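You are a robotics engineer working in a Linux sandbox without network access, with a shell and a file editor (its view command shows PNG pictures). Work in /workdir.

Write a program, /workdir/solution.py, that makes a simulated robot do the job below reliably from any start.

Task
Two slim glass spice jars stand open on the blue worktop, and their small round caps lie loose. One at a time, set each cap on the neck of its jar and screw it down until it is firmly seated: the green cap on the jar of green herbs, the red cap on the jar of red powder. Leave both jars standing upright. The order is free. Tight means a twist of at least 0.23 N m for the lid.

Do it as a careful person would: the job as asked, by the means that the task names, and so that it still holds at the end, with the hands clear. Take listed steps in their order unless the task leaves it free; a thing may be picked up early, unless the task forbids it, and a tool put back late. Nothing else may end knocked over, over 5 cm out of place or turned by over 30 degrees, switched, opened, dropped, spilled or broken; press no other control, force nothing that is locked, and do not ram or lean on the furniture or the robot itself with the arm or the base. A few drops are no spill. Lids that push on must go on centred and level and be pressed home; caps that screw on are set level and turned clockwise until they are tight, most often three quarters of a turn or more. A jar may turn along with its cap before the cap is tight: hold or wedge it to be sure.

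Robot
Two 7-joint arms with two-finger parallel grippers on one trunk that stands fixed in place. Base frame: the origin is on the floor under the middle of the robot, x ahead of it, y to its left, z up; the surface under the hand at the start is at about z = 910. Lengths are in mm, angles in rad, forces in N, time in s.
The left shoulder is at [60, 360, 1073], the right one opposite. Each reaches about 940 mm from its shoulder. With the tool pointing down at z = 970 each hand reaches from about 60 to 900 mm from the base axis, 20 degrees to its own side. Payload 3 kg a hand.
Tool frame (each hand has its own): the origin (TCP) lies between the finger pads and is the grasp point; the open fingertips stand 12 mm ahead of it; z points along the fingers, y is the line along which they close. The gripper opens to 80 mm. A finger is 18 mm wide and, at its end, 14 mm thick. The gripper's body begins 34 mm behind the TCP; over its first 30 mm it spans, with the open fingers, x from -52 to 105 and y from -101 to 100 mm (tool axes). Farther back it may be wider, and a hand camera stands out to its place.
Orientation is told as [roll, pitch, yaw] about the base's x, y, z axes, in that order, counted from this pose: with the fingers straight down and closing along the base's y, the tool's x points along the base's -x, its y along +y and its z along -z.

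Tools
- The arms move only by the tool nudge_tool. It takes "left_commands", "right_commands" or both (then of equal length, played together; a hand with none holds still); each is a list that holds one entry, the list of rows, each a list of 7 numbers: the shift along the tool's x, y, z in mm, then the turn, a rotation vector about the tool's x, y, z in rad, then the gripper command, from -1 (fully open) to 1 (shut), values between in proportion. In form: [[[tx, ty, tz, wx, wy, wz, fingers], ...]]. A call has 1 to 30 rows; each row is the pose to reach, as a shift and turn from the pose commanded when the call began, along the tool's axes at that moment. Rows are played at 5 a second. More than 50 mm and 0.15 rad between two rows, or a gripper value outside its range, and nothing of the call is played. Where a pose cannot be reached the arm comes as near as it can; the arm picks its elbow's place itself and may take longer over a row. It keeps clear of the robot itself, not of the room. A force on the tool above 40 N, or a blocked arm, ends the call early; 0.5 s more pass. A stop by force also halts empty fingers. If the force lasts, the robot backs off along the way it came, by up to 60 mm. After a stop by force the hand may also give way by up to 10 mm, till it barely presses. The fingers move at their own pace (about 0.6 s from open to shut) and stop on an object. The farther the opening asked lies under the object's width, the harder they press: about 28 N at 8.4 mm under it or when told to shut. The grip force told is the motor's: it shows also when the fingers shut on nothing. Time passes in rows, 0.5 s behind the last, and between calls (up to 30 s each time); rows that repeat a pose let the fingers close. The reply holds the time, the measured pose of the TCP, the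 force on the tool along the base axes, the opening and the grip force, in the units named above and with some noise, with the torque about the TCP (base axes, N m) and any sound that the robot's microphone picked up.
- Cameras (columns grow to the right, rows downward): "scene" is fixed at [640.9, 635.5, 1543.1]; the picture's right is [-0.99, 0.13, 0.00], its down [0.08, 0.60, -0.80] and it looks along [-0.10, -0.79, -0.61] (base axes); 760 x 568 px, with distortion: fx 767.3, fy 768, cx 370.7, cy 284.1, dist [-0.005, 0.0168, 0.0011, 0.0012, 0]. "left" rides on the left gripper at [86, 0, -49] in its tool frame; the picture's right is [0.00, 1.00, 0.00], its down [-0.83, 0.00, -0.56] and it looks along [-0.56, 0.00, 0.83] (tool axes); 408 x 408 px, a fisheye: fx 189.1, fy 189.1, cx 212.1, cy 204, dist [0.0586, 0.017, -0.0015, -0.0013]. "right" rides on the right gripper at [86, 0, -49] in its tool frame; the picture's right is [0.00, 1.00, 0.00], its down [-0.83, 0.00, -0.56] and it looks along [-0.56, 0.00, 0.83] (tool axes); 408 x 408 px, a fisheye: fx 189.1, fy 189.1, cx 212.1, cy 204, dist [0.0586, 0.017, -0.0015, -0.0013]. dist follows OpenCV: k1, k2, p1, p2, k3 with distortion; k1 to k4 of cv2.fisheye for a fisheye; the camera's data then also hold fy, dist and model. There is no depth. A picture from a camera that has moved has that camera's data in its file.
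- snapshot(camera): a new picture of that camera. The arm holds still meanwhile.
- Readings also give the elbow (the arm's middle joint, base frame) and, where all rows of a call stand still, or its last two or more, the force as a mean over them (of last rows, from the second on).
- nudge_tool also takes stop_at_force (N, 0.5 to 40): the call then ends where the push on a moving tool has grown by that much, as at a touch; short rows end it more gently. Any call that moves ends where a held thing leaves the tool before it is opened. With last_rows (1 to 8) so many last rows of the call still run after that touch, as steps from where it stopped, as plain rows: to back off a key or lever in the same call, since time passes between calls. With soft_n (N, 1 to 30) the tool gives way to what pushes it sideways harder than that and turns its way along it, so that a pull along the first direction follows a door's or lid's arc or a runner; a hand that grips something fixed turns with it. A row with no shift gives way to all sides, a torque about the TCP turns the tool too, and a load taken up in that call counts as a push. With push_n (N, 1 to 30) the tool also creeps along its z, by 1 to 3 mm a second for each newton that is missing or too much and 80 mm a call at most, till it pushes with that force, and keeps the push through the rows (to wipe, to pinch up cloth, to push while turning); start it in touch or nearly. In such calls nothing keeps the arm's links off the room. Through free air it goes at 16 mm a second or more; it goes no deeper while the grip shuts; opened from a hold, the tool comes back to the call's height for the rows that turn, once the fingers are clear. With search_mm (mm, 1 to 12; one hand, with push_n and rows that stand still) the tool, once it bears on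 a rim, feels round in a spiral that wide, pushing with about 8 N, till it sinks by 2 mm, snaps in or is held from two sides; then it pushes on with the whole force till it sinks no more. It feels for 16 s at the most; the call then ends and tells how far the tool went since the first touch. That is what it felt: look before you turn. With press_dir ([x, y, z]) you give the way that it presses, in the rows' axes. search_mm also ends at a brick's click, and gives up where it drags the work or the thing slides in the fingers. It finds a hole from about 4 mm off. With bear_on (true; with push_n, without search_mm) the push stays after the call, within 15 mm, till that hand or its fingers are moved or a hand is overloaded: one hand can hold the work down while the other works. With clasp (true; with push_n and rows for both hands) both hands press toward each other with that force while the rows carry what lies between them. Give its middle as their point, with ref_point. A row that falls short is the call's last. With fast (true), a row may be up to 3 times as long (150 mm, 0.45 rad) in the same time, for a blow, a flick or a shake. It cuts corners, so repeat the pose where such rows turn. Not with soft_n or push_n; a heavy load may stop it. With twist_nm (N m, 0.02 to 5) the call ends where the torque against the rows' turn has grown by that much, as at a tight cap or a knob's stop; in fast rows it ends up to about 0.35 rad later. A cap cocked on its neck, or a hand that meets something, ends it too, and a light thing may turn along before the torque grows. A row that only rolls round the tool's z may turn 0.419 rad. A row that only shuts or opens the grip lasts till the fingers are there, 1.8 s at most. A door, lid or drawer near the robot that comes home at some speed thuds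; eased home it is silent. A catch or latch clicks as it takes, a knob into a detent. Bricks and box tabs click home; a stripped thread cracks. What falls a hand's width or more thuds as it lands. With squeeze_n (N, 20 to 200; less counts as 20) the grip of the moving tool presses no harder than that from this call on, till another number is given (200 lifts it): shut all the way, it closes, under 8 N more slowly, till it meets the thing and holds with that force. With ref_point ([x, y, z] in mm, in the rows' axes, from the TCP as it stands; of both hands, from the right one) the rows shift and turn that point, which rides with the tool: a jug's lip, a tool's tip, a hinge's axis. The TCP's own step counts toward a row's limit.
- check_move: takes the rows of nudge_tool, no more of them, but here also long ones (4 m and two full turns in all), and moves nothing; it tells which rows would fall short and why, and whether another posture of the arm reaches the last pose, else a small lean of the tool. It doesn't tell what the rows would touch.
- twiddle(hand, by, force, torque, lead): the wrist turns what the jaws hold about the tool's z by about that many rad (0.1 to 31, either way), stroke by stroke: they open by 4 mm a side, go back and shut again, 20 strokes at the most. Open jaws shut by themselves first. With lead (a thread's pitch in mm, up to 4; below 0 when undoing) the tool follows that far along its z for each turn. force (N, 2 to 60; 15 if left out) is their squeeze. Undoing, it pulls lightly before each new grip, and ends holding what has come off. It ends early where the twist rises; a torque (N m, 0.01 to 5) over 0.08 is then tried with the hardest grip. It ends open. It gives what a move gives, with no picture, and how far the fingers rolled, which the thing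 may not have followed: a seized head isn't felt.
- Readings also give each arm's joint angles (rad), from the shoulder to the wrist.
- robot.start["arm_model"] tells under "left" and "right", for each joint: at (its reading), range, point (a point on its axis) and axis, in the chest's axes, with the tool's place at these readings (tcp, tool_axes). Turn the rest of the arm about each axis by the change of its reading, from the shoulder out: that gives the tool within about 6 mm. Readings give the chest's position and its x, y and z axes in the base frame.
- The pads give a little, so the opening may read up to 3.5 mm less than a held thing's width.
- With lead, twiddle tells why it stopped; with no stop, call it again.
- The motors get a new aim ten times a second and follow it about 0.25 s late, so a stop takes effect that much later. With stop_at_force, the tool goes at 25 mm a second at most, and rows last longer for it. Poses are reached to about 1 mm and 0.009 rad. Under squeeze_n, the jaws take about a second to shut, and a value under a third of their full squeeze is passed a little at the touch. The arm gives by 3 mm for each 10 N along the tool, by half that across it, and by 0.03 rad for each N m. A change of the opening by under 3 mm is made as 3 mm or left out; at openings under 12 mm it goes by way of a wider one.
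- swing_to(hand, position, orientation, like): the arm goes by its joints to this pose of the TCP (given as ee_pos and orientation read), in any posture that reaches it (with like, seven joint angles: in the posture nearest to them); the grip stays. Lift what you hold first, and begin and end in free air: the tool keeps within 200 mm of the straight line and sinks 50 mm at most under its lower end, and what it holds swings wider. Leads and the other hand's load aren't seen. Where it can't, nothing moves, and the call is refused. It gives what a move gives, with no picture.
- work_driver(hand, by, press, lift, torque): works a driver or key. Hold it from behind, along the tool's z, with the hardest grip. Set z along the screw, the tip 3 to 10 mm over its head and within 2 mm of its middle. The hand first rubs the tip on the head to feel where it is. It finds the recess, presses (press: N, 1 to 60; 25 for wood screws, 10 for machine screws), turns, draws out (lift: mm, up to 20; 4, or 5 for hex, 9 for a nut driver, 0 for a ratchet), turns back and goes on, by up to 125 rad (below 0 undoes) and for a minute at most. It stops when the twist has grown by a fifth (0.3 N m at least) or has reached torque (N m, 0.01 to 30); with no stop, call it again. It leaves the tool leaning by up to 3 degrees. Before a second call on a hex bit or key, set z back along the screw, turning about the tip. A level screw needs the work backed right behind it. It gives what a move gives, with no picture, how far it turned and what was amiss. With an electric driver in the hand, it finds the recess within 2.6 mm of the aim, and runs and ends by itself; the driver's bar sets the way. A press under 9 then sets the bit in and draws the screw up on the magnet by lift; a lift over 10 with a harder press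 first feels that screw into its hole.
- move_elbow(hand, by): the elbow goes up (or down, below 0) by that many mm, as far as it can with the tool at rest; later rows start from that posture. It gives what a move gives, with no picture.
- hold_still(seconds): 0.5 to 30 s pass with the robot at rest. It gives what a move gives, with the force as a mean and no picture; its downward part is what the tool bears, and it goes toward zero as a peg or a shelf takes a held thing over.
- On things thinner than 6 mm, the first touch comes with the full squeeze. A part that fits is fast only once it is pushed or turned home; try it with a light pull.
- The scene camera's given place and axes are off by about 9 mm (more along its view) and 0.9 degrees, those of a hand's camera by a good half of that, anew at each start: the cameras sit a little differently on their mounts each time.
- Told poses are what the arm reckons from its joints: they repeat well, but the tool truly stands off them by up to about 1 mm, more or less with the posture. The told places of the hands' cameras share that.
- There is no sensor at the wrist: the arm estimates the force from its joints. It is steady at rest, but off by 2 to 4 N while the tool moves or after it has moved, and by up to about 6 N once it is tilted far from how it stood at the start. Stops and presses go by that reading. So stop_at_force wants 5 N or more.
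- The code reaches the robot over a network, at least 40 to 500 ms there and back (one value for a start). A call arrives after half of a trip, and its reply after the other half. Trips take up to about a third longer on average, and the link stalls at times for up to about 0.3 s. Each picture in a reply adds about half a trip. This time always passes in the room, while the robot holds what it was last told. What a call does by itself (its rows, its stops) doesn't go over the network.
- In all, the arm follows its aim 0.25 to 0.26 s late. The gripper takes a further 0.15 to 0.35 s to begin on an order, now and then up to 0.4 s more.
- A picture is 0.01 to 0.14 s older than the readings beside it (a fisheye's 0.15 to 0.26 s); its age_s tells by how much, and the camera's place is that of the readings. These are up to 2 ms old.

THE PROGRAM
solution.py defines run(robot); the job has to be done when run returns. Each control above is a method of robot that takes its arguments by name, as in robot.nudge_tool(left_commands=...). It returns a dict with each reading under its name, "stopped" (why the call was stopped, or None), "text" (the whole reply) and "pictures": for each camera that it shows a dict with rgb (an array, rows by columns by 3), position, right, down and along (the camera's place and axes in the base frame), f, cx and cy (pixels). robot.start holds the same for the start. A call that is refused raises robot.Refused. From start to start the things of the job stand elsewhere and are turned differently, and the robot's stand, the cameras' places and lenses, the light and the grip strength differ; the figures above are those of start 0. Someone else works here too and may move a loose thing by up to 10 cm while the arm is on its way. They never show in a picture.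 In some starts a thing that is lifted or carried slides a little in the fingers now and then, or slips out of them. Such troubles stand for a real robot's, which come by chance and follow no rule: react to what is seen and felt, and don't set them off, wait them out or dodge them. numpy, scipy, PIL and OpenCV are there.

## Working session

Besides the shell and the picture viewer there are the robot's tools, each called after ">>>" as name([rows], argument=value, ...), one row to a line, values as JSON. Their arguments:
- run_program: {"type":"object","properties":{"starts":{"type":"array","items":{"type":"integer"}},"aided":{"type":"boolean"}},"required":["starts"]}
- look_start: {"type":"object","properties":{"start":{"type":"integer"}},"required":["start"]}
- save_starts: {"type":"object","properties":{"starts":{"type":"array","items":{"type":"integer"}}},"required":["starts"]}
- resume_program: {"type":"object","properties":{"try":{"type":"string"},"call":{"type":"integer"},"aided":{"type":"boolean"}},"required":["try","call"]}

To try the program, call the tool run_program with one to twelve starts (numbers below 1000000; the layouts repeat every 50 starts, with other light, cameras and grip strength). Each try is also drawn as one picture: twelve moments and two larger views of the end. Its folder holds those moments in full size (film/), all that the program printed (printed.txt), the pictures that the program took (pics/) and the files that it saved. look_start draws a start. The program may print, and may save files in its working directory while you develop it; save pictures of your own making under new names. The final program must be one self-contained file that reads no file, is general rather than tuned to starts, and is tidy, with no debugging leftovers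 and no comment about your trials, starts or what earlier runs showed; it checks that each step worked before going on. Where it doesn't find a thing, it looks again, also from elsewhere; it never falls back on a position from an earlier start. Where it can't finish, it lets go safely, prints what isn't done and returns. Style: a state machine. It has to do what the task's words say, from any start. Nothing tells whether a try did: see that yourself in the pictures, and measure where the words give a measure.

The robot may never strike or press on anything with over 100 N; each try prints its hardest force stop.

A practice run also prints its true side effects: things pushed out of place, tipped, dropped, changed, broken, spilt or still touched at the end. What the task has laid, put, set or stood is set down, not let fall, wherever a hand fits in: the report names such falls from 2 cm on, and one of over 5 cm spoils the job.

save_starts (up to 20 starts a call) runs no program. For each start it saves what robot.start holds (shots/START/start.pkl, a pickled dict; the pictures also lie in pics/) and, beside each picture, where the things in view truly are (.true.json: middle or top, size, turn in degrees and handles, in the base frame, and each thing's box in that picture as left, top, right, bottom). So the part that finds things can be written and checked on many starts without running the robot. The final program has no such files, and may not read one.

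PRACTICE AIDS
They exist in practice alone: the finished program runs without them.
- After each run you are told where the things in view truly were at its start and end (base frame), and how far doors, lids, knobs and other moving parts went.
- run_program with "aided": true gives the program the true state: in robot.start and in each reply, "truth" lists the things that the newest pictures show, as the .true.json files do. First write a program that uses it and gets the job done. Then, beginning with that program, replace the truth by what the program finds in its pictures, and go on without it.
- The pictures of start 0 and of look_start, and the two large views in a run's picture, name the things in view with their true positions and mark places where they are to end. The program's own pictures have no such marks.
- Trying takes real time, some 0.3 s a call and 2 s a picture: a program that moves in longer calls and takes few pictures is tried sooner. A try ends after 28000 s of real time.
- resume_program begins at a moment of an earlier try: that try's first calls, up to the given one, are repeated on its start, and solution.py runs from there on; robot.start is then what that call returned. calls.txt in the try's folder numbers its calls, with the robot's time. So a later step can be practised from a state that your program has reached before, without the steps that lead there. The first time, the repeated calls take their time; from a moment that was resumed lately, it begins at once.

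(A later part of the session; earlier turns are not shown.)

```bash
cd /workdir/dev; cat > lg.py <<'E'
import pickle,sys,numpy as np,cv2
np.set_printoptions(precision=1,suppress=True,linewidth=220)
def load(d):
    if not d.startswith('/'): d='/workdir/runs/'+d
    return pickle.load(open(d+'/log.pkl','rb'))
def truth(r): return [(t['name'][:3],t['centre'],t.get('tilt')) for t in r.get('truth') or [] if t['name'] in('lid','spice jar')]
if __name__=='__main__':
    L=load(sys.argv[1]); a=int(sys.argv[2]) if len(sys.argv)>2 else 0; b=int(sys.argv[3]) if len(sys.argv)>3 else 9999
    seen=[]; step=None; n=0; ims=[]
    for i,(name,k,r,st,ex) in enumerate(L):
        new=[t for t in truth(r) if not any(t[0]==s[0] and np.abs(np.array(t[1])-s[1]).max()<.5 and t[2]==s[2] for s in seen)]
        seen=[s for s in seen if not any(t[0]==s[0] and np.abs(np.array(t[1])-s[1]).max()<20 for t in new)]+new
        if not a<=i<b: continue
        if ex.get('step')!=step: step=ex.get('step'); print('   STEP',(step or '').replace('array','').replace('np.float64','')[:200])
        h=k.get('camera') or ('left' if 'left_commands' in k else 'right')
        w='/'.join(s for s in st if s not in('play','move','still','view','call'))
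        tr=' '.join(f'{t[0]}{[int(v) for v in t[1]]}{"/%d"%t[2] if t[2] else ""}' for t in new).replace(', ',',')
        if name=='snapshot':
            print(i,w,'PIC',h[0],tr); im=r['pictures'][h]['rgb'][:,:,::-1].copy(); cv2.putText(im,f'{i} {st[0]} {h}',(3,16),0,.55,(0,255,255),2); ims.append(im)
        elif name!='start':
            print(i,w,h[0],f"t{r['time']:.0f}",np.array(r[h+'_ee_pos']),'F',np.array(r[h+'_ft_force']).round(),'w',r[h+'_width'],(r['stopped'] or '')[:75].replace('stopped in ','').replace('the force on the tool changed by as much','touch'),tr,[l[:80] for l in r['text'].split('\n') if not l.startswith(('left','right','chest','time','stopped'))] or '')
        else: print(tr)
    ims=ims[:20]
    if ims:
        while len(ims)%5: ims.append(ims[0]*0)
        cv2.imwrite('/workdir/dev/z.png',np.vstack([np.hstack(ims[i:i+5]) for i in range(0,len(ims),5)]))
E
python lg.py 012_start3 0 190 | cut -c1-210
```

```text
spi[547,-54,960] spi[490,-267,960] lid[467,-180,919] lid[467,20,919]
   STEP None
1 survey/park/travel/go r t1 [ 330.6 -430.3 1203.4] F [ 2.  0. -1.] w 80.0   
2 survey/travel/go l t4 [ 549.9   70.4 1173.2] F [-1. -0.  0.] w 80.0   
3 survey PIC l 
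4 survey/travel/go l t7 [ 550.2   69.8 1174. ] F [-0. -2.  0.] w 80.0   
5 survey PIC l 
6 survey/travel/go l t11 [ 550.    69.7 1173.7] F [-1. -2.  0.] w 80.0   
7 survey PIC l 
8 survey/park/travel/go l t14 [ 438.9  249.3 1187.7] F [-1.  2.  0.] w 80.0   
9 survey/park/travel/go l t17 [ 330.   430.8 1203.9] F [-1. -1. -2.] w 80.0   
10 survey/travel/go r t20 [ 599.8 -221.2 1173.4] F [ 1.  0. -0.] w 80.0   
11 survey PIC r 
12 survey/travel/go r t25 [ 600.1 -218.7 1173.5] F [ 1. -0. -1.] w 80.0   
13 survey PIC r 
14 survey/travel/go r t29 [ 600.5 -220.1 1173.7] F [ 0. -1. -1.] w 80.0   
15 survey PIC r 
   STEP Capping(colour='green', bearing=(2.0943951023931953), facing=(2.0943951023931953))
16 hold_jar/park/travel/go r t36 [ 464.5 -325.4 1188.1] F [ 0. -1. -0.] w 80.0   
17 hold_jar/park/travel/go r t39 [ 330.1 -429.3 1204.9] F [ 1.  1. -1.] w 80.0   
18 hold_jar/go r t43 [ 575.6 -106.7 1102. ] F [ 1.  1. -1.] w 80.0   
19 hold_jar/confirm PIC r 
20 hold_jar/go r t50 [ 576.7 -107.   965.8] F [ 2.  1. -2.] w 80.0   
21 hold_jar/confirm PIC r 
22 hold_jar/go r t53 [549.3 -59.4 966.3] F [ 0.  1. -1.] w 80.0   
23 hold_jar/grip/fingers r t55 [549.5 -58.9 966.5] F [-0.  0. -2.] w 42.5   
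24 fetch_cap/take/travel/go l t58 [ 464.7   20.5 1091.9] F [-2. -0. -1.] w 60.0   
25 fetch_cap/take/confirm PIC l spi[547,-55,960]
26 fetch_cap/take/go l t64 [465.6  20.1 973.2] F [-2.  2. -0.] w 60.0  spi[547,-54,960] 
27 fetch_cap/take/confirm PIC l 
28 fetch_cap/take/go l t66 [466.   20.4 939.3] F [-2. -0.  2.] w 60.0   
29 fetch_cap/take/go l t67 [465.9  20.2 926.3] F [-1. -0.  0.] w 60.0   
30 fetch_cap/take/go l t68 [465.8  21.5 927.5] F [-2. -2.  1.] w 60.0   
31 fetch_cap/take/grip/fingers l t70 [465.8  21.4 927.4] F [-2. -2.  1.] w 38.2   
32 fetch_cap PIC l 
33 fetch_cap/height l t72 [ 465.3   21.4 1043.8] F [-3.  2.  1.] w 38.2  lid[466,20,1035] 
34 fetch_cap PIC l 
35 fetch_cap/go l t74 [ 544.8  -55.2 1043.3] F [-1.  1.  0.] w 38.2  lid[546,-56,1035] 
36 fetch_cap PIC l 
37 set_on/go l t76 [ 544.9  -54.9 1032.6] F [-1.  1.  2.] w 38.2  lid[546,-56,1024]/1 
38 set_on/go l t76 [ 545.9  -53.4 1032.9] F [-0.  2.  1.] w 38.2  lid[547,-54,1024] 
39 set_on/height l t79 [ 545.5  -54.2 1015.8] F [-1.  3. -0.] w 38.2 row 8 (left hand): touch as w spi[547,-55,960] lid[547,-55,1008] 
40 screw/turn l t82 [ 547.5  -52.9 1014.9] F [-1. -1.  4.] w 38.0  lid[547,-55,1007] 
41 screw/let_go_of_cap l t84 [ 547.5  -52.6 1015. ] F [ 0. -3.  2.] w 38.0  lid[547,-54,1007] 
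42 screw/let_go_of_cap/fingers l t85 [ 547.4  -52.7 1014.9] F [ 0. -1. -2.] w 60.0  lid[547,-55,1007] 
43 screw/go l t89 [ 546.5  -54.1 1013.5] F [-3.  2.  2.] w 60.0   
44 screw/go l t90 [ 545.9  -54.9 1014.1] F [-2.  2.  1.] w 60.0   
45 screw/grip/fingers l t91 [ 546.   -54.5 1014.2] F [-2.  3. -0.] w 38.5   
46 screw/turn l t95 [ 547.7  -53.6 1013.2] F [-4.  2.  5.] w 38.5  lid[547,-55,1006] 
47 screw/let_go_of_cap l t96 [ 547.6  -53.5 1013.2] F [-3.  1.  2.] w 38.5   
48 screw/let_go_of_cap/fingers l t98 [ 547.6  -53.6 1012.1] F [-3.  1. -1.] w 60.5   
49 screw/go l t101 [ 546.   -54.1 1014.3] F [-1.  2.  0.] w 60.5   
50 screw/grip/fingers l t103 [ 546.   -54.3 1014.5] F [-1.  2.  0.] w 38.0   
51 screw/turn l t109 [ 547.7  -53.4 1013.7] F [-5. -2.  5.] w 38.0  lid[547,-55,1005] 
52 screw/let_go_of_cap l t111 [ 547.9  -53.3 1013.7] F [-6. -3.  1.] w 38.0  lid[548,-55,1005] 
53 screw/let_go_of_cap/fingers l t112 [ 547.8  -53.3 1012.4] F [-4. -1. -1.] w 60.0  lid[547,-55,1005] 
54 screw/go l t115 [ 545.9  -54.  1013.2] F [-1.  1. -0.] w 60.0   
55 screw/grip/fingers l t118 [ 546.3  -54.3 1013.1] F [ 0.  0. -1.] w 38.0   
56 screw/turn l t120 [ 547.1  -53.7 1013. ] F [-4.  0. -2.] w 38.0 row 8 (left hand): the torque grew by the amount asked; the comm lid[548,-54,1005] 
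57 screw/turn l t123 [ 546.8  -52.6 1012.9] F [-3. -0.  0.] w 38.0 row 8 (left hand): the torque grew by the amount asked; the comm spi[547,-54,960] lid[547,-53,1005] 
58 release/let_go_of_cap l t124 [ 546.7  -52.7 1012.9] F [-3. -0.  3.] w 38.0   
59 release/let_go_of_cap/fingers l t125 [ 546.7  -52.7 1011.8] F [-3.  0.  0.] w 60.0   
60 release PIC l 
61 release/height l t127 [ 547.1  -52.3 1072.8] F [-1.  2. -1.] w 60.0  lid[548,-54,1005] 
62 release PIC l lid[547,-54,1005]
63 release/clear_hands/park/travel/go l t130 [ 330.5  429.5 1206.3] F [-1.  1.  0.] w 60.0   
64 release/clear_hands/fingers r t131 [550.2 -58.9 966.6] F [ 0.  1. -0.] w 80.0  lid[547,-54,1004] 
65 release/clear_hands r t133 [ 576.2 -108.2  965.8] F [ 1.  1. -1.] w 80.0   
66 release/clear_hands PIC r 
67 release/clear_hands/height r t134 [ 575.3 -108.1 1101.1] F [ 0. -0. -2.] w 80.0   
68 release/clear_hands/park/travel/go r t139 [ 329.8 -430.3 1201.6] F [ 2. -0. -0.] w 80.0   
   STEP Shift(thing=Thing(kind='jar', colour='green'), hand='left', facing=(0.5235987755982987), lean=(0.4363323129985824), path=[([650., 190.])])
69 shift/take/travel/go l t142 [ 443.9  178.  1148.7] F [1. 0. 0.] w 60.0   
70 shift/take/travel/go l t145 [ 548.9  -53.6 1094.5] F [-2.  0.  0.] w 60.0   
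71 shift/take/confirm PIC l 
72 shift/take/go l t148 [ 547.8  -54.4 1033.9] F [-2.  0.  0.] w 60.0   
73 shift/take/confirm PIC l 
74 shift/take/go l t150 [ 551.   -49.9 1017.5] F [-2. -1. -1.] w 60.0   
75 shift/take/go l t152 [ 550.6  -51.1 1004.6] F [-0. -1. -0.] w 60.0   
76 shift/take/go l t152 [ 550.9  -49.9 1005.7] F [-0. -1. -1.] w 60.0   
77 shift/take/grip/fingers l t154 [ 550.8  -50.  1005.7] F [-0. -1.  0.] w 38.2  spi[547,-53,960]/1 lid[546,-53,1005]/1 
78 shift/height l t156 [ 550.4  -49.9 1009.5] F [-1. -2. -3.] w 38.2  spi[546,-53,964]/1 lid[546,-53,1009]/1 
79 shift/go l t160 [ 650.3  190.3 1010.1] F [-1. -1. -2.] w 38.2  spi[646,187,965]/1 lid[646,188,1009]/1 
80 shift PIC l spi[647,187,965]/1
81 shift/set_down/height l t163 [ 651.1  190.7 1005.9] F [-1. -1.  0.] w 38.2 row 5 (left hand): touch as w spi[647,187,960]/1 lid[646,188,1005]/1 
82 shift/set_down/fingers l t164 [ 651.1  190.7 1005.8] F [-1. -0.  0.] w 60.2  spi[647,187,960] lid[647,187,1004] 
83 shift/height l t165 [ 651.   191.3 1093.1] F [-2. -1. -0.] w 60.2   
84 shift/confirm PIC l 
   STEP Shift(thing=Thing(kind='jar', colour='red'), hand='right', facing=(5.759586531581287), lean=(0.4363323129985824), path=[([ 530., -440.])])
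85 shift/park/travel/go l t168 [ 482.8  315.7 1151. ] F [-2. -2.  0.] w 60.2   
86 shift/park/travel/go l t172 [ 330.4  429.5 1204.2] F [-1. -1.  1.] w 60.2   
87 shift/take/travel/go r t175 [ 413.2 -345.  1145.1] F [ 1. -0. -0.] w 60.0   
88 shift/take/travel/go r t178 [ 490.6 -267.4 1093.6] F [1. 0. 1.] w 60.0   
89 shift/take/confirm PIC r 
90 shift/take/go r t181 [ 492.2 -267.5 1034.7] F [ 0. -1. -0.] w 60.0   
91 shift/take/confirm PIC r 
92 recover/clear_hands/park/travel/height r t182 [ 492.2 -267.4 1063. ] F [ 1. -0. -0.] w 60.0   
93 recover/clear_hands/park/travel/go r t185 [ 406.5 -352.1 1136.1] F [ 1.  1. -0.] w 60.0   
94 recover/clear_hands/park/travel/go r t188 [ 330.2 -430.2 1203.9] F [ 1.  1. -0.] w 60.0   
95 survey/travel/go l t191 [ 548.7   68.7 1172.7] F [-1. -0.  0.] w 60.2   
96 survey PIC l 
97 survey/travel/go l t195 [ 549.7   70.8 1173.8] F [-0. -1.  1.] w 60.2   
98 survey PIC l 
99 survey/travel/go l t199 [ 550.3   70.  1173.3] F [-1. -0.  1.] w 60.2   
100 survey PIC l 
101 survey/park/travel/go l t202 [ 439.8  250.  1189.7] F [-1. -2.  1.] w 60.2   
102 survey/park/travel/go l t205 [ 329.9  430.4 1203.7] F [-0.  1. -0.] w 60.2   
103 survey/travel/go r t208 [ 600.6 -221.2 1171.6] F [ 0. -1. -0.] w 60.0   
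104 survey PIC r 
105 survey/travel/go r t211 [ 600.3 -219.6 1173.8] F [ 2. -0.  0.] w 60.0   
106 survey PIC r 
107 survey/travel/go r t215 [ 599.6 -219.9 1173.6] F [ 1. -0.  0.] w 60.0   
108 survey PIC r 
109 shift/take/travel/go r t220 [ 492.8 -266.5 1094. ] F [0. 0. 0.] w 60.0   
110 shift/take/confirm PIC r 
111 shift/take/go r t223 [ 492.9 -267.6 1035. ] F [ 1. -0. -0.] w 60.0   
112 shift/take/confirm PIC r 
113 shift/take/go r t224 [ 493.1 -268.1 1016.9] F [ 0. -0.  1.] w 60.0   
114 shift/take/go r t226 [ 492.2 -267.7 1004.4] F [-0. -1.  0.] w 60.0   
115 shift/take/go r t227 [ 493.4 -268.1 1005.8] F [ 0.  0. -1.] w 60.0   
116 shift/take/grip/fingers r t228 [ 493.1 -268.2 1006. ] F [ 0.  0. -0.] w 33.2   
117 shift/height r t229 [ 492.9 -268.  1010.3] F [ 0. -0. -2.] w 33.2  spi[490,-267,964]/1 
118 shift/go r t233 [ 532.  -441.4 1012.2] F [ 0. -0. -2.] w 33.2  spi[529,-440,966]/1 
119 shift PIC r 
120 shift/set_down/height r t235 [ 531.6 -440.4 1006.2] F [0. 0. 0.] w 33.2 row 7 (right hand): touch as  spi[528,-440,960]/1 
121 shift/set_down/fingers r t237 [ 531.5 -440.4 1006.2] F [0. 0. 0.] w 60.2  spi[528,-440,960] 
122 shift/height r t238 [ 531.3 -440.4 1093.6] F [ 0. -1. -1.] w 60.2   
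123 shift/confirm PIC r 
   STEP None
124 recover/clear_hands/park/travel/go r t242 [ 425.3 -435.7 1149.9] F [ 0.  0. -1.] w 60.2   
125 recover/clear_hands/park/travel/go r t245 [ 330.1 -430.  1203.4] F [2. 1. 0.] w 60.2   
126 survey/travel/go l t248 [ 549.4   69.4 1173.5] F [-2.  0. -1.] w 60.2   
127 survey PIC l 
128 survey/travel/go l t252 [ 550.5   70.3 1173.7] F [-1.  0. -1.] w 60.2   
129 survey PIC l 
130 survey/travel/go l t256 [ 549.8   69.8 1173.4] F [0. 1. 0.] w 60.2   
131 survey PIC l 
132 survey/park/travel/go l t259 [ 438.2  248.8 1188.6] F [-0. -2.  1.] w 60.2   
133 survey/park/travel/go l t262 [ 330.8  430.9 1203. ] F [-1.  0. -1.] w 60.2   
134 survey/travel/go r t264 [ 600.6 -220.7 1174.2] F [ 0. -1. -0.] w 60.2   
135 survey PIC r 
136 survey/travel/go r t268 [ 600.  -220.6 1174.1] F [ 0.  0. -0.] w 60.2   
137 survey PIC r 
138 survey/travel/go r t272 [ 600.2 -219.7 1173. ] F [ 1. -0.  0.] w 60.2   
139 survey PIC r 
   STEP Shift(thing=Thing(kind='cap', colour='red'), hand='left', facing=(0.26179938779914935), lean=(0.4363323129985824), path=[([541.24306556, -89.28580859])])
140 shift/park/travel/go r t277 [ 464.9 -324.8 1188.4] F [ 0. -1. -0.] w 60.2   
141 shift/park/travel/go r t280 [ 330.2 -430.  1202.7] F [ 1. -0.  0.] w 60.2   
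142 shift/take/travel/go l t283 [ 401.6  114.3 1147.1] F [-2.  1. -1.] w 60.2   
143 shift/take/travel/go l t286 [ 468.9 -179.9 1094.4] F [-2. -0.  0.] w 60.2   
144 shift/take/confirm PIC l 
145 shift/take/go l t292 [ 468.9 -180.7  972. ] F [-2. -2.  0.] w 60.2   
146 shift/take/confirm PIC l 
147 shift/take/go l t294 [ 469.1 -179.8  938.8] F [-1. -1.  2.] w 60.2   
148 shift/take/go l t295 [ 468.7 -180.2  927.5] F [-1. -3.  0.] w 60.2   
149 shift/take/grip/fingers l t297 [ 468.8 -180.3  927.6] F [-1. -3.  0.] w 38.0  lid[467,-181,919] 
150 shift/height l t298 [ 468.6 -180.5  932.7] F [ 0. -3. -1.] w 38.0  lid[467,-181,924] 
151 shift/go l t300 [542.2 -88.1 932.4] F [-0. -1. -1.] w 38.0  lid[541,-89,924] 
152 shift PIC l lid[540,-89,924]
153 shift/set_down/height l t303 [542.  -88.1 927.7] F [-0. -1.  0.] w 38.0 row 6 (left hand): touch as w lid[540,-89,919] 
154 shift/set_down/fingers l t304 [542.  -88.1 927.7] F [-0. -1.  0.] w 60.0   
155 shift/height l t306 [ 542.5  -87.  1093.3] F [-3. -0. -2.] w 60.0   
156 shift/confirm PIC l 
   STEP Shift(thing=Thing(kind='jar', colour='red'), hand='right', facing=(3.141592653589793), lean=(0.4363323129985824), path=[([ 560., -380.]), ([ 650., -140.])])
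157 shift/park/travel/go l t309 [ 431.6  181.6 1150.9] F [-1.  0.  0.] w 60.0   
158 shift/park/travel/go l t313 [ 330.2  430.2 1203.5] F [ 1.  1. -0.] w 60.0   
159 shift/take/travel/go r t314 [ 525.1 -441.7 1093.6] F [ 0.  1. -0.] w 60.2   
160 shift/take/confirm PIC r 
161 shift/take/go r t318 [ 526.6 -440.7 1035.3] F [ 1.  0. -1.] w 60.2   
162 shift/take/confirm PIC r 
163 shift/take/go r t319 [ 526.6 -439.5 1016.7] F [ 1.  1. -0.] w 60.2   
164 shift/take/go r t320 [ 526.7 -440.2 1005.9] F [ 1. -0.  1.] w 60.2   
165 shift/take/grip/fingers r t322 [ 526.7 -440.2 1006.1] F [ 1. -0.  0.] w 33.2   
166 shift/height r t323 [ 526.7 -440.2 1010.4] F [ 0. -1. -2.] w 33.2  spi[528,-440,964] 
167 shift/go r t325 [ 557.7 -379.7 1010.9] F [ 1. -1. -2.] w 33.2  spi[559,-380,965] 
168 shift/go r t330 [ 650.1 -141.7 1011.4] F [ 1.  0. -1.] w 33.2  spi[651,-142,965] 
169 shift PIC r 
170 shift/set_down/height r t332 [ 650.  -140.7 1006. ] F [1. 0. 0.] w 33.2 row 6 (right hand): touch as  spi[651,-141,960] 
171 shift/set_down/fingers r t333 [ 649.9 -140.7 1006. ] F [ 1.  0. -0.] w 60.2  spi[652,-141,960] 
172 shift/height r t334 [ 649.4 -140.8 1093.7] F [ 1. -1. -1.] w 60.2   
173 shift/confirm PIC r 
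   STEP Capping(colour='red', bearing=(1.8325957145940461), facing=(1.5707963267948966))
174 hold_jar/park/travel/go r t338 [ 329.8 -428.6 1202. ] F [1. 1. 0.] w 60.2   
175 hold_jar/go r t342 [ 665.4 -198.9 1098.5] F [ 0.  1. -2.] w 80.0   
176 hold_jar/confirm PIC r 
177 hold_jar/go r t348 [ 667.3 -197.4  965.2] F [-1.  0. -2.] w 80.0   
178 hold_jar/confirm PIC r 
179 hold_jar/go r t351 [ 652.5 -146.2  966.5] F [ 0.  1. -1.] w 80.0   
180 hold_jar/grip/fingers r t353 [ 652.6 -146.3  966.5] F [ 0.  0. -1.] w 41.5  spi[651,-141,960] 
181 fetch_cap/take/travel/go l t357 [ 540.5  -86.7 1092.8] F [-1. -0. -1.] w 60.0   
182 fetch_cap/take/confirm PIC l spi[652,-141,960]
183 fetch_cap/take/go l t362 [541.6 -87.1 972.6] F [-4.  2.  1.] w 60.0   
184 fetch_cap/take/confirm PIC l 
185 fetch_cap/take/go l t365 [541.4 -87.2 939.2] F [-2.  1. -1.] w 60.0  spi[651,-141,960] 
186 fetch_cap/take/go l t366 [540.7 -86.3 926.8] F [-3. -0.  1.] w 60.0  spi[652,-141,960] 
187 fetch_cap/take/grip/fingers l t368 [540.5 -86.4 926.8] F [-3.  0.  1.] w 38.0  lid[541,-89,919] 
188 fetch_cap PIC l 
189 fetch_cap/height l t370 [ 539.7  -86.4 1044.3] F [-1.  1.  1.] w 38.0  lid[540,-88,1036] 
```

```bash
cd /workdir/dev; python lg.py 012_start3 190 | cut -c1-230; python lg.py 012_start3 60 | grep -c PIC
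```

```text
   STEP Capping(colour='red', bearing=(1.8325957145940461), facing=(1.5707963267948966))
190 fetch_cap PIC l lid[540,-89,1036]
191 fetch_cap/go l t373 [ 650.2 -140.8 1042.7] F [-0.  0.  0.] w 38.0  lid[652,-142,1035] 
192 fetch_cap PIC l lid[651,-142,1035]
193 set_on/go l t374 [ 648.5 -140.9 1031.4] F [-0.  1.  0.] w 38.0  lid[650,-142,1024] 
194 set_on/go l t375 [ 649.8 -140.8 1031.6] F [0. 2. 0.] w 38.0  lid[651,-142,1024] 
195 set_on/height l t377 [ 649.7 -140.8 1026.9] F [-1.  1.  1.] w 38.0 row 5 (left hand): touch as w lid[651,-142,1019] 
196 set_on l t380 [ 650.9 -140.1 1015.8] F [ 0. -2. -2.] w 38.0 row 3 (left hand): the force on the tool passed its limit at 40  lid[652,-141,1008] ['the left tool went since the first touch: [1.1, 0.9, -11.0]', 'stops so far: 1, 
197 screw/turn l t384 [ 653.2 -139.5 1014.7] F [-4. -1.  5.] w 38.0  lid[652,-141,1007] ['stops so far: 1, the hardest at 40 N']
198 screw/let_go_of_cap l t385 [ 653.2 -139.5 1014.7] F [-3. -2.  2.] w 38.0   ['stops so far: 1, the hardest at 40 N']
199 screw/let_go_of_cap/fingers l t387 [ 653.4 -139.5 1012.9] F [-2. -2. -1.] w 60.0   ['stops so far: 1, the hardest at 40 N']
200 screw/go l t390 [ 652.1 -140.  1015.4] F [-0.  2.  1.] w 60.0   ['stops so far: 1, the hardest at 40 N']
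201 screw/go l t391 [ 651.2 -141.1 1014.7] F [-0.  2.  1.] w 60.0   ['stops so far: 1, the hardest at 40 N']
202 screw/grip/fingers l t393 [ 651.  -140.3 1015. ] F [-0.  3.  1.] w 38.2  lid[652,-142,1007] ['stops so far: 1, the hardest at 40 N']
203 screw/turn l t396 [ 652.6 -139.4 1013.6] F [-2.  1.  5.] w 38.2  lid[652,-141,1006] ['stops so far: 1, the hardest at 40 N']
204 screw/let_go_of_cap l t398 [ 653.  -139.9 1013.6] F [-2.  1.  2.] w 38.2  spi[652,-142,960] lid[652,-142,1006] ['stops so far: 1, the hardest at 40 N']
205 screw/let_go_of_cap/fingers l t399 [ 653.  -139.9 1012.5] F [-3.  0.  0.] w 60.2  spi[652,-141,960] lid[652,-141,1006] ['stops so far: 1, the hardest at 40 N']
206 screw/go l t402 [ 651.1 -140.7 1015.1] F [-2.  3. -0.] w 60.2   ['stops so far: 1, the hardest at 40 N']
207 screw/go l t403 [ 650.9 -140.1 1013.3] F [-2.  1.  0.] w 60.2   ['stops so far: 1, the hardest at 40 N']
208 screw/grip/fingers l t405 [ 651.1 -140.2 1013.1] F [-2.  2.  0.] w 38.2   ['stops so far: 1, the hardest at 40 N']
209 screw/turn l t411 [ 653.2 -140.2 1012.3] F [-6.  2.  7.] w 38.2  lid[652,-141,1005] ['stops so far: 1, the hardest at 40 N']
210 screw/let_go_of_cap l t413 [ 653.3 -140.3 1012.4] F [-4.  0.  0.] w 38.2   ['stops so far: 1, the hardest at 40 N']
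211 screw/let_go_of_cap/fingers l t414 [ 653.3 -140.4 1012.3] F [-4. -0. -1.] w 60.2   ['stops so far: 1, the hardest at 40 N']
212 screw/go l t417 [ 651.6 -139.8 1013.3] F [-1.  0.  0.] w 60.2   ['stops so far: 1, the hardest at 40 N']
213 screw/grip/fingers l t419 [ 651.  -140.  1013.2] F [-4.  0. -1.] w 38.0  spi[653,-141,960] lid[653,-141,1005] ['stops so far: 1, the hardest at 40 N']
214 screw/turn l t421 [ 651.  -139.1 1013.1] F [-3. -0.  1.] w 38.0 row 3 (left hand): the torque grew by the amount asked; the comm  ['stops so far: 1, the hardest at 40 N']
215 screw/turn l t424 [ 651.2 -138.8 1013. ] F [-3.  3.  2.] w 38.0 row 9 (left hand): the torque grew by the amount asked; the comm spi[652,-141,960] lid[653,-140,1005] ['stops so far: 1, the hardest at 40 N']
216 release/let_go_of_cap l t425 [ 651.1 -138.9 1013. ] F [-2.  1.  2.] w 38.0  lid[653,-141,1005] ['stops so far: 1, the hardest at 40 N']
217 release/let_go_of_cap/fingers l t426 [ 651.2 -138.8 1011.9] F [-3.  2. -0.] w 60.0   ['stops so far: 1, the hardest at 40 N']
218 release PIC l 
219 release/height l t428 [ 650.9 -138.7 1073.1] F [-0.  3. -3.] w 60.0   ['stops so far: 1, the hardest at 40 N']
220 release PIC l lid[652,-141,1005]
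221 release/clear_hands/park/travel/go l t432 [ 330.8  429.1 1203.1] F [-0.  1.  0.] w 60.0  lid[653,-141,1005] ['stops so far: 1, the hardest at 40 N']
222 release/clear_hands/fingers r t433 [ 653.8 -145.8  966.3] F [-0.  1. -3.] w 80.0  lid[652,-141,1004] ['stops so far: 1, the hardest at 40 N']
223 release/clear_hands r t435 [ 666.7 -199.7  966.8] F [-0.  1. -1.] w 80.0   ['stops so far: 1, the hardest at 40 N']
224 release/clear_hands PIC r 
225 release/clear_hands/height r t436 [ 666.5 -199.3 1100.3] F [ 1. -0. -2.] w 80.0   ['stops so far: 1, the hardest at 40 N']
226 release/clear_hands/park/travel/go r t441 [ 331.  -430.9 1202.7] F [1. 0. 0.] w 80.0   ['stops so far: 1, the hardest at 40 N']
43
```

View /workdir/runs/012_start3/film.png

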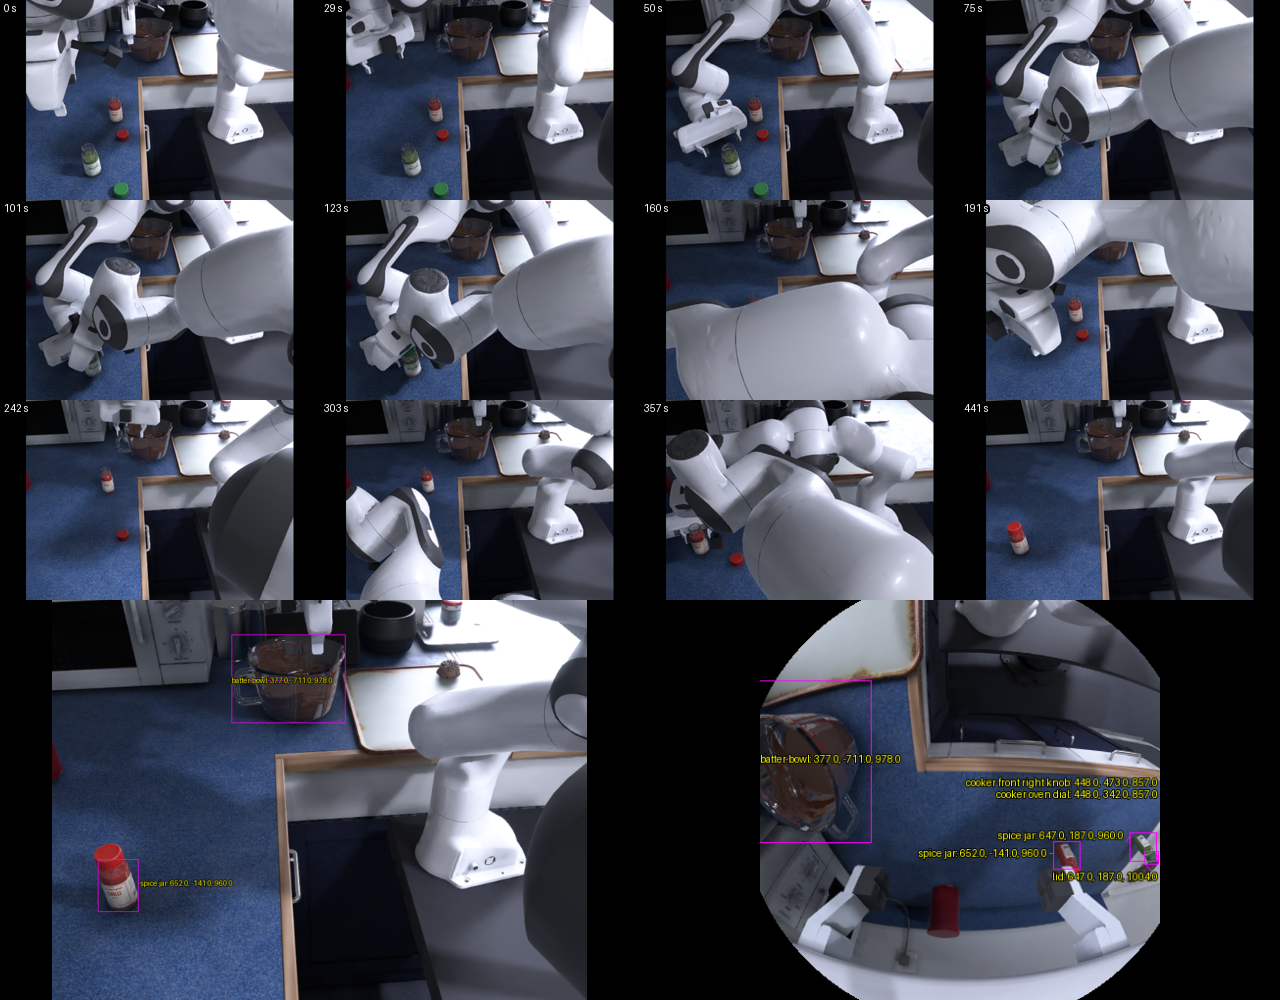

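```bash
cd /workdir; ls; ls runs | tail -20; wc -l src/*; cat dev/mk.sh; cat src/a_head.py src/b_vision.py
```

```text
dev
pics
runs
shots
solution.py
src
start0
005_start0
006_start0
007_start1
008_start1
009_start1
010_start1
011_start0
011_start12
011_start14
011_start16
011_start19
011_start2
011_start27
011_start3
011_start37
011_start4
011_start6
011_start9
012_start0
012_start3
   53 src/a_head.py
  292 src/b_vision.py
  302 src/c_plan.py
  104 src/d_arms.py
  263 src/e_job.py
 1014 total
cd /workdir; cat src/a_head.py src/b_vision.py src/c_plan.py src/d_arms.py src/e_job.py > dev/sol.py
if [ "$1" = final ]; then cp dev/sol.py solution.py; else cat dev/sol.py dev/harness.py > solution.py; fi
python -c "import ast;ast.parse(open('/workdir/solution.py').read())"; wc -l solution.py
"""Screws the green and the red cap onto their spice jars.

The hand cameras find the jars and caps and are calibrated on them as they go.
A jar or cap that stands badly is first shifted. Then the right hand holds the
jar from the side while the left hand sets the cap on and turns it till tight.
Lengths are in mm, angles in rad, forces in N, torques in N m.
"""
import copy
from collections import namedtuple
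from functools import reduce
from itertools import islice

import cv2
import numpy as np
from scipy.optimize import least_squares
from scipy.spatial.transform import Rotation

UP = np.array([0.0, 0.0, 1.0])
TABLE = 910.0
COLOURS = ("green", "red")
Thing = namedtuple("Thing", "kind colour")
THINGS = [Thing(kind, colour) for kind in ("jar", "cap") for colour in COLOURS]
RADIUS = {"jar": 21.5, "cap": 19.5}
HEIGHT = {"jar": 104.0, "cap": 18.0}
RIM = TABLE + 100.0


def heading(angle):
    """The level unit vector, or vectors, at this azimuth."""
    return np.stack([np.cos(angle), np.sin(angle), np.zeros_like(angle)], -1)


def point(xy, z):
    """The point, or points, at height z over xy."""
    xy = np.asarray(xy, float)[..., :2]
    return np.concatenate([xy, np.full(xy.shape[:-1] + (1,), z)], -1)


def length(v):
    return np.linalg.norm(v, axis=-1)


def unit(v):
    return v / np.maximum(length(v), 1e-9)[..., None]


def ramp(value, low, high):
    return np.clip((value - low) / (high - low), 0.0, 1.0)


def turned(vector):
    return Rotation.from_rotvec(vector).as_matrix()


# --------------------------------------------------------------------- seeing

GRID_STEP = 5.0
GRID_X = np.arange(250.0, 1101.0, GRID_STEP)
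GRID_Y = np.arange(-750.0, 501.0, GRID_STEP)
GRID = np.stack(np.meshgrid(GRID_X, GRID_Y, indexing="ij"), -1)
# What shows of a thing against the worktop: side radius, end radius, lowest and highest z.
BODY = {"jar": (21.8, 20.0, TABLE + 5.0, TABLE + 60.0), "cap": (19.4, 19.2, TABLE + 0.5, TABLE + 17.5)}
FILL = TABLE + 62.0

Sighting = namedtuple("Sighting", "mount tcp axes ray z place across along")


class Mount:
    """Where a hand camera sits on its hand: as told, plus a correction."""

    def __init__(self, picture, axes):
        self.told_place = np.array([86.0, 0.0, -48.6])
        self.told_axes = axes.T @ np.column_stack([picture[k] for k in ("right", "down", "along")])
        self.error = np.zeros(6)

    def camera(self, tcp, axes, error=None):
        error = self.error if error is None else error
        return (tcp + axes @ (self.told_place + error[:3]),
                axes @ turned(error[3:]) @ self.told_axes)


class View:
    """A hand camera's picture, sorted into colours, with the pose of the hand."""

    def __init__(self, picture, mount, tcp, axes, opening):
        self.mount, self.tcp, self.axes = mount, tcp, axes
        self.focal = np.array([picture["f"], picture["fy"]])
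        self.middle = np.array([picture["cx"], picture["cy"]])
        self.dist = picture["dist"]
        self.rgb = np.asarray(picture["rgb"], np.float32)
        red, green, blue = np.log(cv2.GaussianBlur(self.rgb, (0, 0), 0.7) + 3.0).transpose(2, 0, 1)
        warm, cold = red - green, blue - green
        reddish = ramp(warm, 0.30, 0.48)
        greenish = ramp(-warm - cold, 0.14, 0.30) * ramp(-cold, 0.03, 0.15)
        vivid = ramp(-warm, 0.25, 0.42)
        self.tint = {Thing("jar", "red"): reddish,
                     Thing("cap", "red"): ramp(warm, 0.35, 0.70),
                     Thing("jar", "green"): greenish,
                     Thing("cap", "green"): greenish * vivid}
        self.blue = ramp(cold - warm, 0.25, 0.45) * ramp(cold, 0.05, 0.18)
        self.open = self._unhidden(opening)

    @property
    def origin(self):
        return self.mount.camera(self.tcp, self.axes)[0]

    def pixels(self, points):
        origin, axes = self.mount.camera(self.tcp, self.axes)
        local = (points - origin) @ axes
        off = np.maximum(length(local[..., :2]), 1e-9)
        angle = np.minimum(np.arctan2(off, local[..., 2]), 1.5)
        bent = angle * (1 + sum(k * angle ** (2 * i + 2) for i, k in enumerate(self.dist)))
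        return self.middle + self.focal * local[..., :2] * (bent / off)[..., None]

    def sample(self, points, *images):
        """The values of the images where these points of the room show."""
        uv = self.pixels(points).astype(np.float32)
        table = uv.reshape(uv.shape[0], -1, 2)
        return [cv2.remap(image, table, None, cv2.INTER_LINEAR).reshape(uv.shape[:-1] + image.shape[2:])
                for image in images]

    def _unhidden(self, opening):
        """1 where the picture shows the room, 0 on the hand and outside the lens."""
        mask = np.zeros(self.rgb.shape[:2], np.uint8)
        cv2.circle(mask, tuple(int(v) for v in self.middle), int(1.2 * self.focal[0]), 1, -1)

        def corners(tool_points):
            return self.pixels(self.tcp + np.array(tool_points) @ self.axes.T).astype(np.int32)

        edge = corners([[22.0, y, -33.0] for y in np.linspace(-130, 130, 27)])
        below = [[edge[-1, 0], 2 * mask.shape[0]], [edge[0, 0], 2 * mask.shape[0]]]
        cv2.fillPoly(mask, [np.vstack([edge, below]).astype(np.int32)], 0)
        for side in (-1, 1):
            finger = [[x, side * (opening / 2 + y), z] for x in (-14, 14)
                      for y, z in ((-3, 15), (17, 15), (-3, -8), (33, -34), (6, -34))]
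            cv2.fillConvexPoly(mask, cv2.convexHull(corners(finger)), 0)
        mask = cv2.erode(mask, np.ones((5, 5), np.uint8), borderValue=0)
        return mask.astype(np.float32)

    def likeness(self, thing, places, lift=0.0):
        """How much it looks as if the thing stood at each place, and how well that is seen."""
        away = unit(point(places - self.origin[:2], 0.0))
        side = np.cross(UP, away)

        def mean(z, offsets, *images):
            points = np.stack([point(places, z + lift) + a * away + s * side for a, s in offsets], -2)
            return [v.mean(-1) for v in self.sample(points, *images)]

        tint = self.tint[thing]
        z = FILL if thing.kind == "jar" else TABLE + 14.0
        core, seen = mean(z, [(0, 0), (9, 0), (-9, 0), (0, 10), (0, -10)], tint, self.open)
        flanks = [mean(z, [(-8, s), (8, s)], tint)[0] for s in (-32, 32)]
        if thing.kind == "jar":
            body = np.mean([mean(TABLE + h, [(0, -7), (0, 7)], self.blue)[0] for h in (6, 22, 38)], 0)
            against = np.maximum.reduce(flanks + [body - 0.25])
        else:
            behind = mean(z + 14.0, [(30, -8), (30, 8)], tint)[0]
            before = mean(TABLE, [(-34, -8), (-34, 8)], tint)[0]
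            against = np.maximum.reduce(flanks + [behind, before])
        return core * (1 - against), ramp(seen, 0.7, 1.0)

    def bare(self, thing, place):
        """Whether the worktop shows where the thing should stand."""
        centre = point(place, TABLE + min(HEIGHT[thing.kind] / 2, 30.0))
        blue, seen = self.sample((centre + 7.0 * heading(np.arange(6.0)))[None], self.blue, self.open)
        near = length(centre - self.origin) < 450.0
        steep = length(place - self.origin[:2]) < 0.4 * (self.origin[2] - TABLE) and thing.kind == "jar"
        return near and not steep and seen.min() > 0.9 and blue.mean() > 0.85

    def outline(self, kind, centre):
        """Points on the outline of an upright jar or cap, with their outward normals."""
        radius, end_radius, low, high = BODY[kind]
        low, high = low + centre[2], high + centre[2]
        to_camera = self.origin - centre
        facing = np.arctan2(to_camera[1], to_camera[0])
        half = np.arccos(min(1.0, radius / max(length(to_camera[:2]), 1e-6)))
        angles = np.linspace(-np.pi, np.pi, 36, endpoint=False)
        near, far = angles[np.abs(angles) < half], angles[np.abs(angles) >= half]
        arcs = [(near if self.origin[2] > low else far, low, -1.0)]
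        if kind == "cap":
            arcs.append((far if self.origin[2] > high else near, high, 1.0))
        points, tangents, outward = [], [], []
        for arc, z, sign in arcs:
            radial = heading(facing + arc)
            points.append(point(centre, z) + end_radius * radial)
            tangents.append(np.cross(UP, radial))
            outward.append(radial + sign * UP)
        if half > 0.3:
            for radial in heading(facing + np.array([-half, half])):
                heights = np.arange(low + 3.0, high - 2.0, 4.0)[:, None]
                points.append(point(centre, 0.0) + radius * radial + heights * UP)
                tangents.append(np.tile(UP, (len(heights), 1)))
                outward.append(np.tile(radial, (len(heights), 1)))
        points = np.vstack(points)
        normals = unit(np.cross(np.vstack(tangents), points - self.origin))
        return points, normals * np.sign(np.sum(normals * np.vstack(outward), -1))[:, None]

    def edges(self, thing, points, normals, reach):
        """How far out along each normal the thing's edge lies, and how clear it is."""
        pixel = length(points - self.origin)[:, None] / self.focal[0]
        gap = 6
        count = int(np.ceil(2 * reach / pixel.mean())) + gap
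        steps = 0.5 * pixel * np.arange(-count, count + 1)
        probes = points[:, None] + steps[..., None] * normals[:, None]
        rgb, tint, blue, seen = self.sample(probes, self.rgb, self.tint[thing], self.blue, self.open)
        own = tint if thing.kind == "cap" else np.maximum(1 - blue, tint)
        inner, at, outer = slice(None, -2 * gap), slice(gap, -gap), slice(2 * gap, None)
        clear = np.maximum(own[:, inner] - own[:, outer], 0) * seen[:, inner] * seen[:, outer]
        change = unit(rgb[:, inner] - rgb[:, outer])
        slope = np.sum((rgb[:, gap - 2:-gap - 2] - rgb[:, gap + 2:-gap + 2]) * change, -1)
        strength = np.maximum(slope, 0) * clear
        rows = np.arange(len(points))
        best = strength.argmax(1)
        around = np.abs(np.arange(strength.shape[1]) - best[:, None]) <= 3
        weight = around * np.maximum(slope - 0.4 * slope[rows, best][:, None], 0) + 1e-9 * around
        return np.sum(weight * steps[:, at], 1) / weight.sum(1), clear[rows, best]

    def fit(self, thing, place, reach, lift=0.0):
        """Fits the thing's outline near a place: (place, spreads across and along) or None."""
        centre = point(place, lift)
        for search in (reach, reach / 2 + 1.5, 2.5):
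            points, normals = self.outline(thing.kind, centre)
            if len(points) < 12:
                return None
            offset, clear = self.edges(thing, points, normals, search + 1.0)
            pixel = max(length(points - self.origin).mean() / self.focal[0], 0.8)
            terms = np.column_stack([normals[:, :2], np.ones(len(points))])
            weight, scale = 1.0 * (clear > 0.5), search
            for _ in range(8):
                normal = terms.T @ (weight[:, None] * terms) + np.diag([0.01, 0.01, 1.0])
                shift = np.linalg.solve(normal, terms.T @ (weight * offset))
                scale = max(0.6 * scale, 0.7 * pixel)
                weight = (clear > 0.5) / (1 + ((offset - terms @ shift) / scale) ** 2) ** 2
            centre[:2] += shift[:2]
        if weight.mean() < 0.35 or abs(shift[2]) > 1.0 + pixel or length(centre[:2] - place) > 1.5 * reach:
            return None
        away = unit(centre[:2] - self.origin[:2])
        spread = np.linalg.inv(normal)[:2, :2] * (pixel * (1.2 if thing.kind == "cap" else 2.5)) ** 2
        return centre[:2], [np.sqrt(v @ spread @ v + 0.25) for v in (away[::-1] * [-1, 1], away)]


class Scene:
    """Where the jars and caps stand, and where the blue worktop is."""

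    def __init__(self, mounts):
        self.mounts = list(mounts)
        self.places = []
        self.index = {}
        self.sightings = []
        self.blue = np.zeros(GRID.shape[:2], np.float32)

    def __getitem__(self, thing):
        return self.places[self.index[thing]]

    def put(self, thing, place):
        """Notes a new place of a thing; older sightings still serve the calibration."""
        self.index[thing] = len(self.places)
        self.places.append(np.array(place[:2], float))

    def search(self, views, thing, places=GRID, lift=0.0):
        """The place where the views agree best on the thing, and how well they do."""
        looks = [view.likeness(thing, places, lift) for view in views]
        weights = [seen * np.minimum(1.0, 350.0 / length(point(places, TABLE) - view.origin)) ** 2
                   for view, (_, seen) in zip(views, looks)]
        score = sum(w * like for w, (like, _) in zip(weights, looks)) / (sum(weights) + 0.5)
        for other in self.index:
            if other != thing and not lift:
                score[length(places - self[other]) < 36.0] = 0.0
        score = cv2.GaussianBlur(score.astype(np.float32), (0, 0), 0.8)
        best = np.unravel_index(score.argmax(), score.shape)
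        return places[best], float(score[best])

    def sight(self, view, thing, reach):
        """Adds a sighting if the thing's outline shows near its place."""
        found = view.fit(thing, self[thing], reach)
        if found is None:
            return False
        z = np.mean(BODY[thing.kind][2:])
        origin, axes = view.mount.camera(view.tcp, view.axes)
        ray = axes.T @ (point(found[0], z) - origin)
        self.sightings.append(Sighting(view.mount, view.tcp, view.axes, ray, z, self.index[thing], *found[1]))
        return True

    def adjust(self):
        """Fits the cameras' mounts and the things' places to all sightings."""
        if not self.sightings:
            return
        doubt = np.tile([4.0, 3.2, 5.5, 0.007, 0.007, 0.007], len(self.mounts))
        guess = np.ravel(self.places)
        mount, tcp, axes, ray, z, place, across, along = zip(*self.sightings)
        which = np.array([self.mounts.index(m) for m in mount])
        tcp, axes, ray, z, place = (np.array(v) for v in (tcp, axes, ray, z, place))

        def misfit(x):
            errors = (x[:len(doubt)] * doubt).reshape(-1, 6)
            own = [m.camera(np.zeros(3), np.eye(3), e) for m, e in zip(self.mounts, errors)]
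            origin = tcp + np.einsum("nij,nj->ni", axes, np.array([o for o, _ in own])[which])
            way = np.einsum("nij,njk,nk->ni", axes, np.array([a for _, a in own])[which], ray)
            hit = origin + way * ((z - origin[:, 2]) / way[:, 2])[:, None]
            miss = hit[:, :2] - x[len(doubt):].reshape(-1, 2)[place]
            away = unit(way[:, :2])
            off = np.concatenate([(miss[:, 1] * away[:, 0] - miss[:, 0] * away[:, 1]) / across,
                                  np.sum(miss * away, 1) / along])
            return np.concatenate([off / (1 + (off / 2) ** 2) ** 0.25, x[:len(doubt)],
                                   (x[len(doubt):] - guess) / 20.0])

        start = np.concatenate([np.concatenate([m.error for m in self.mounts]) / doubt, guess])
        x = least_squares(misfit, start, method="lm", xtol=1e-5, ftol=1e-5).x
        for m, error in zip(self.mounts, (x[:len(doubt)] * doubt).reshape(-1, 6)):
            m.error = error
        self.places = list(x[len(doubt):].reshape(-1, 2))

    def measure(self, views, things):
        """Refines the things' places, and the calibration, from these views."""
        known = len(self.sightings)
        for reach in (9.0, 4.0):
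            del self.sightings[known:]
            seen = {thing for view in views for thing in things if self.sight(view, thing, reach)}
            self.adjust()
        return seen

    def find(self, views, things):
        """Finds the things anew in these views and charts the worktop; returns those not found."""
        self.index = {}
        for thing in things:
            place, score = self.search(views, thing)
            if score > 0.42:
                self.put(thing, place)
        found = self.measure(views, list(self.index))
        for view in views:
            blue, seen = view.sample(point(GRID, TABLE), view.blue, view.open)
            self.blue = np.maximum(self.blue, cv2.blur(blue * seen, (3, 3)))
        return [thing for thing in things if thing not in found]

    def check(self, view, thing):
        """Whether the view shows the thing where it is believed to be; refines its place if so."""
        found = view.fit(thing, self[thing], 7.0)
        if found is None:
            return view.likeness(thing, self[thing][None, None])[0].item() > 0.5
        if length(found[0] - self[thing]) > 4.0 + 2.0 * max(found[1]):
            return False
        self.sight(view, thing, 5.0)
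        self.adjust()
        return True
```

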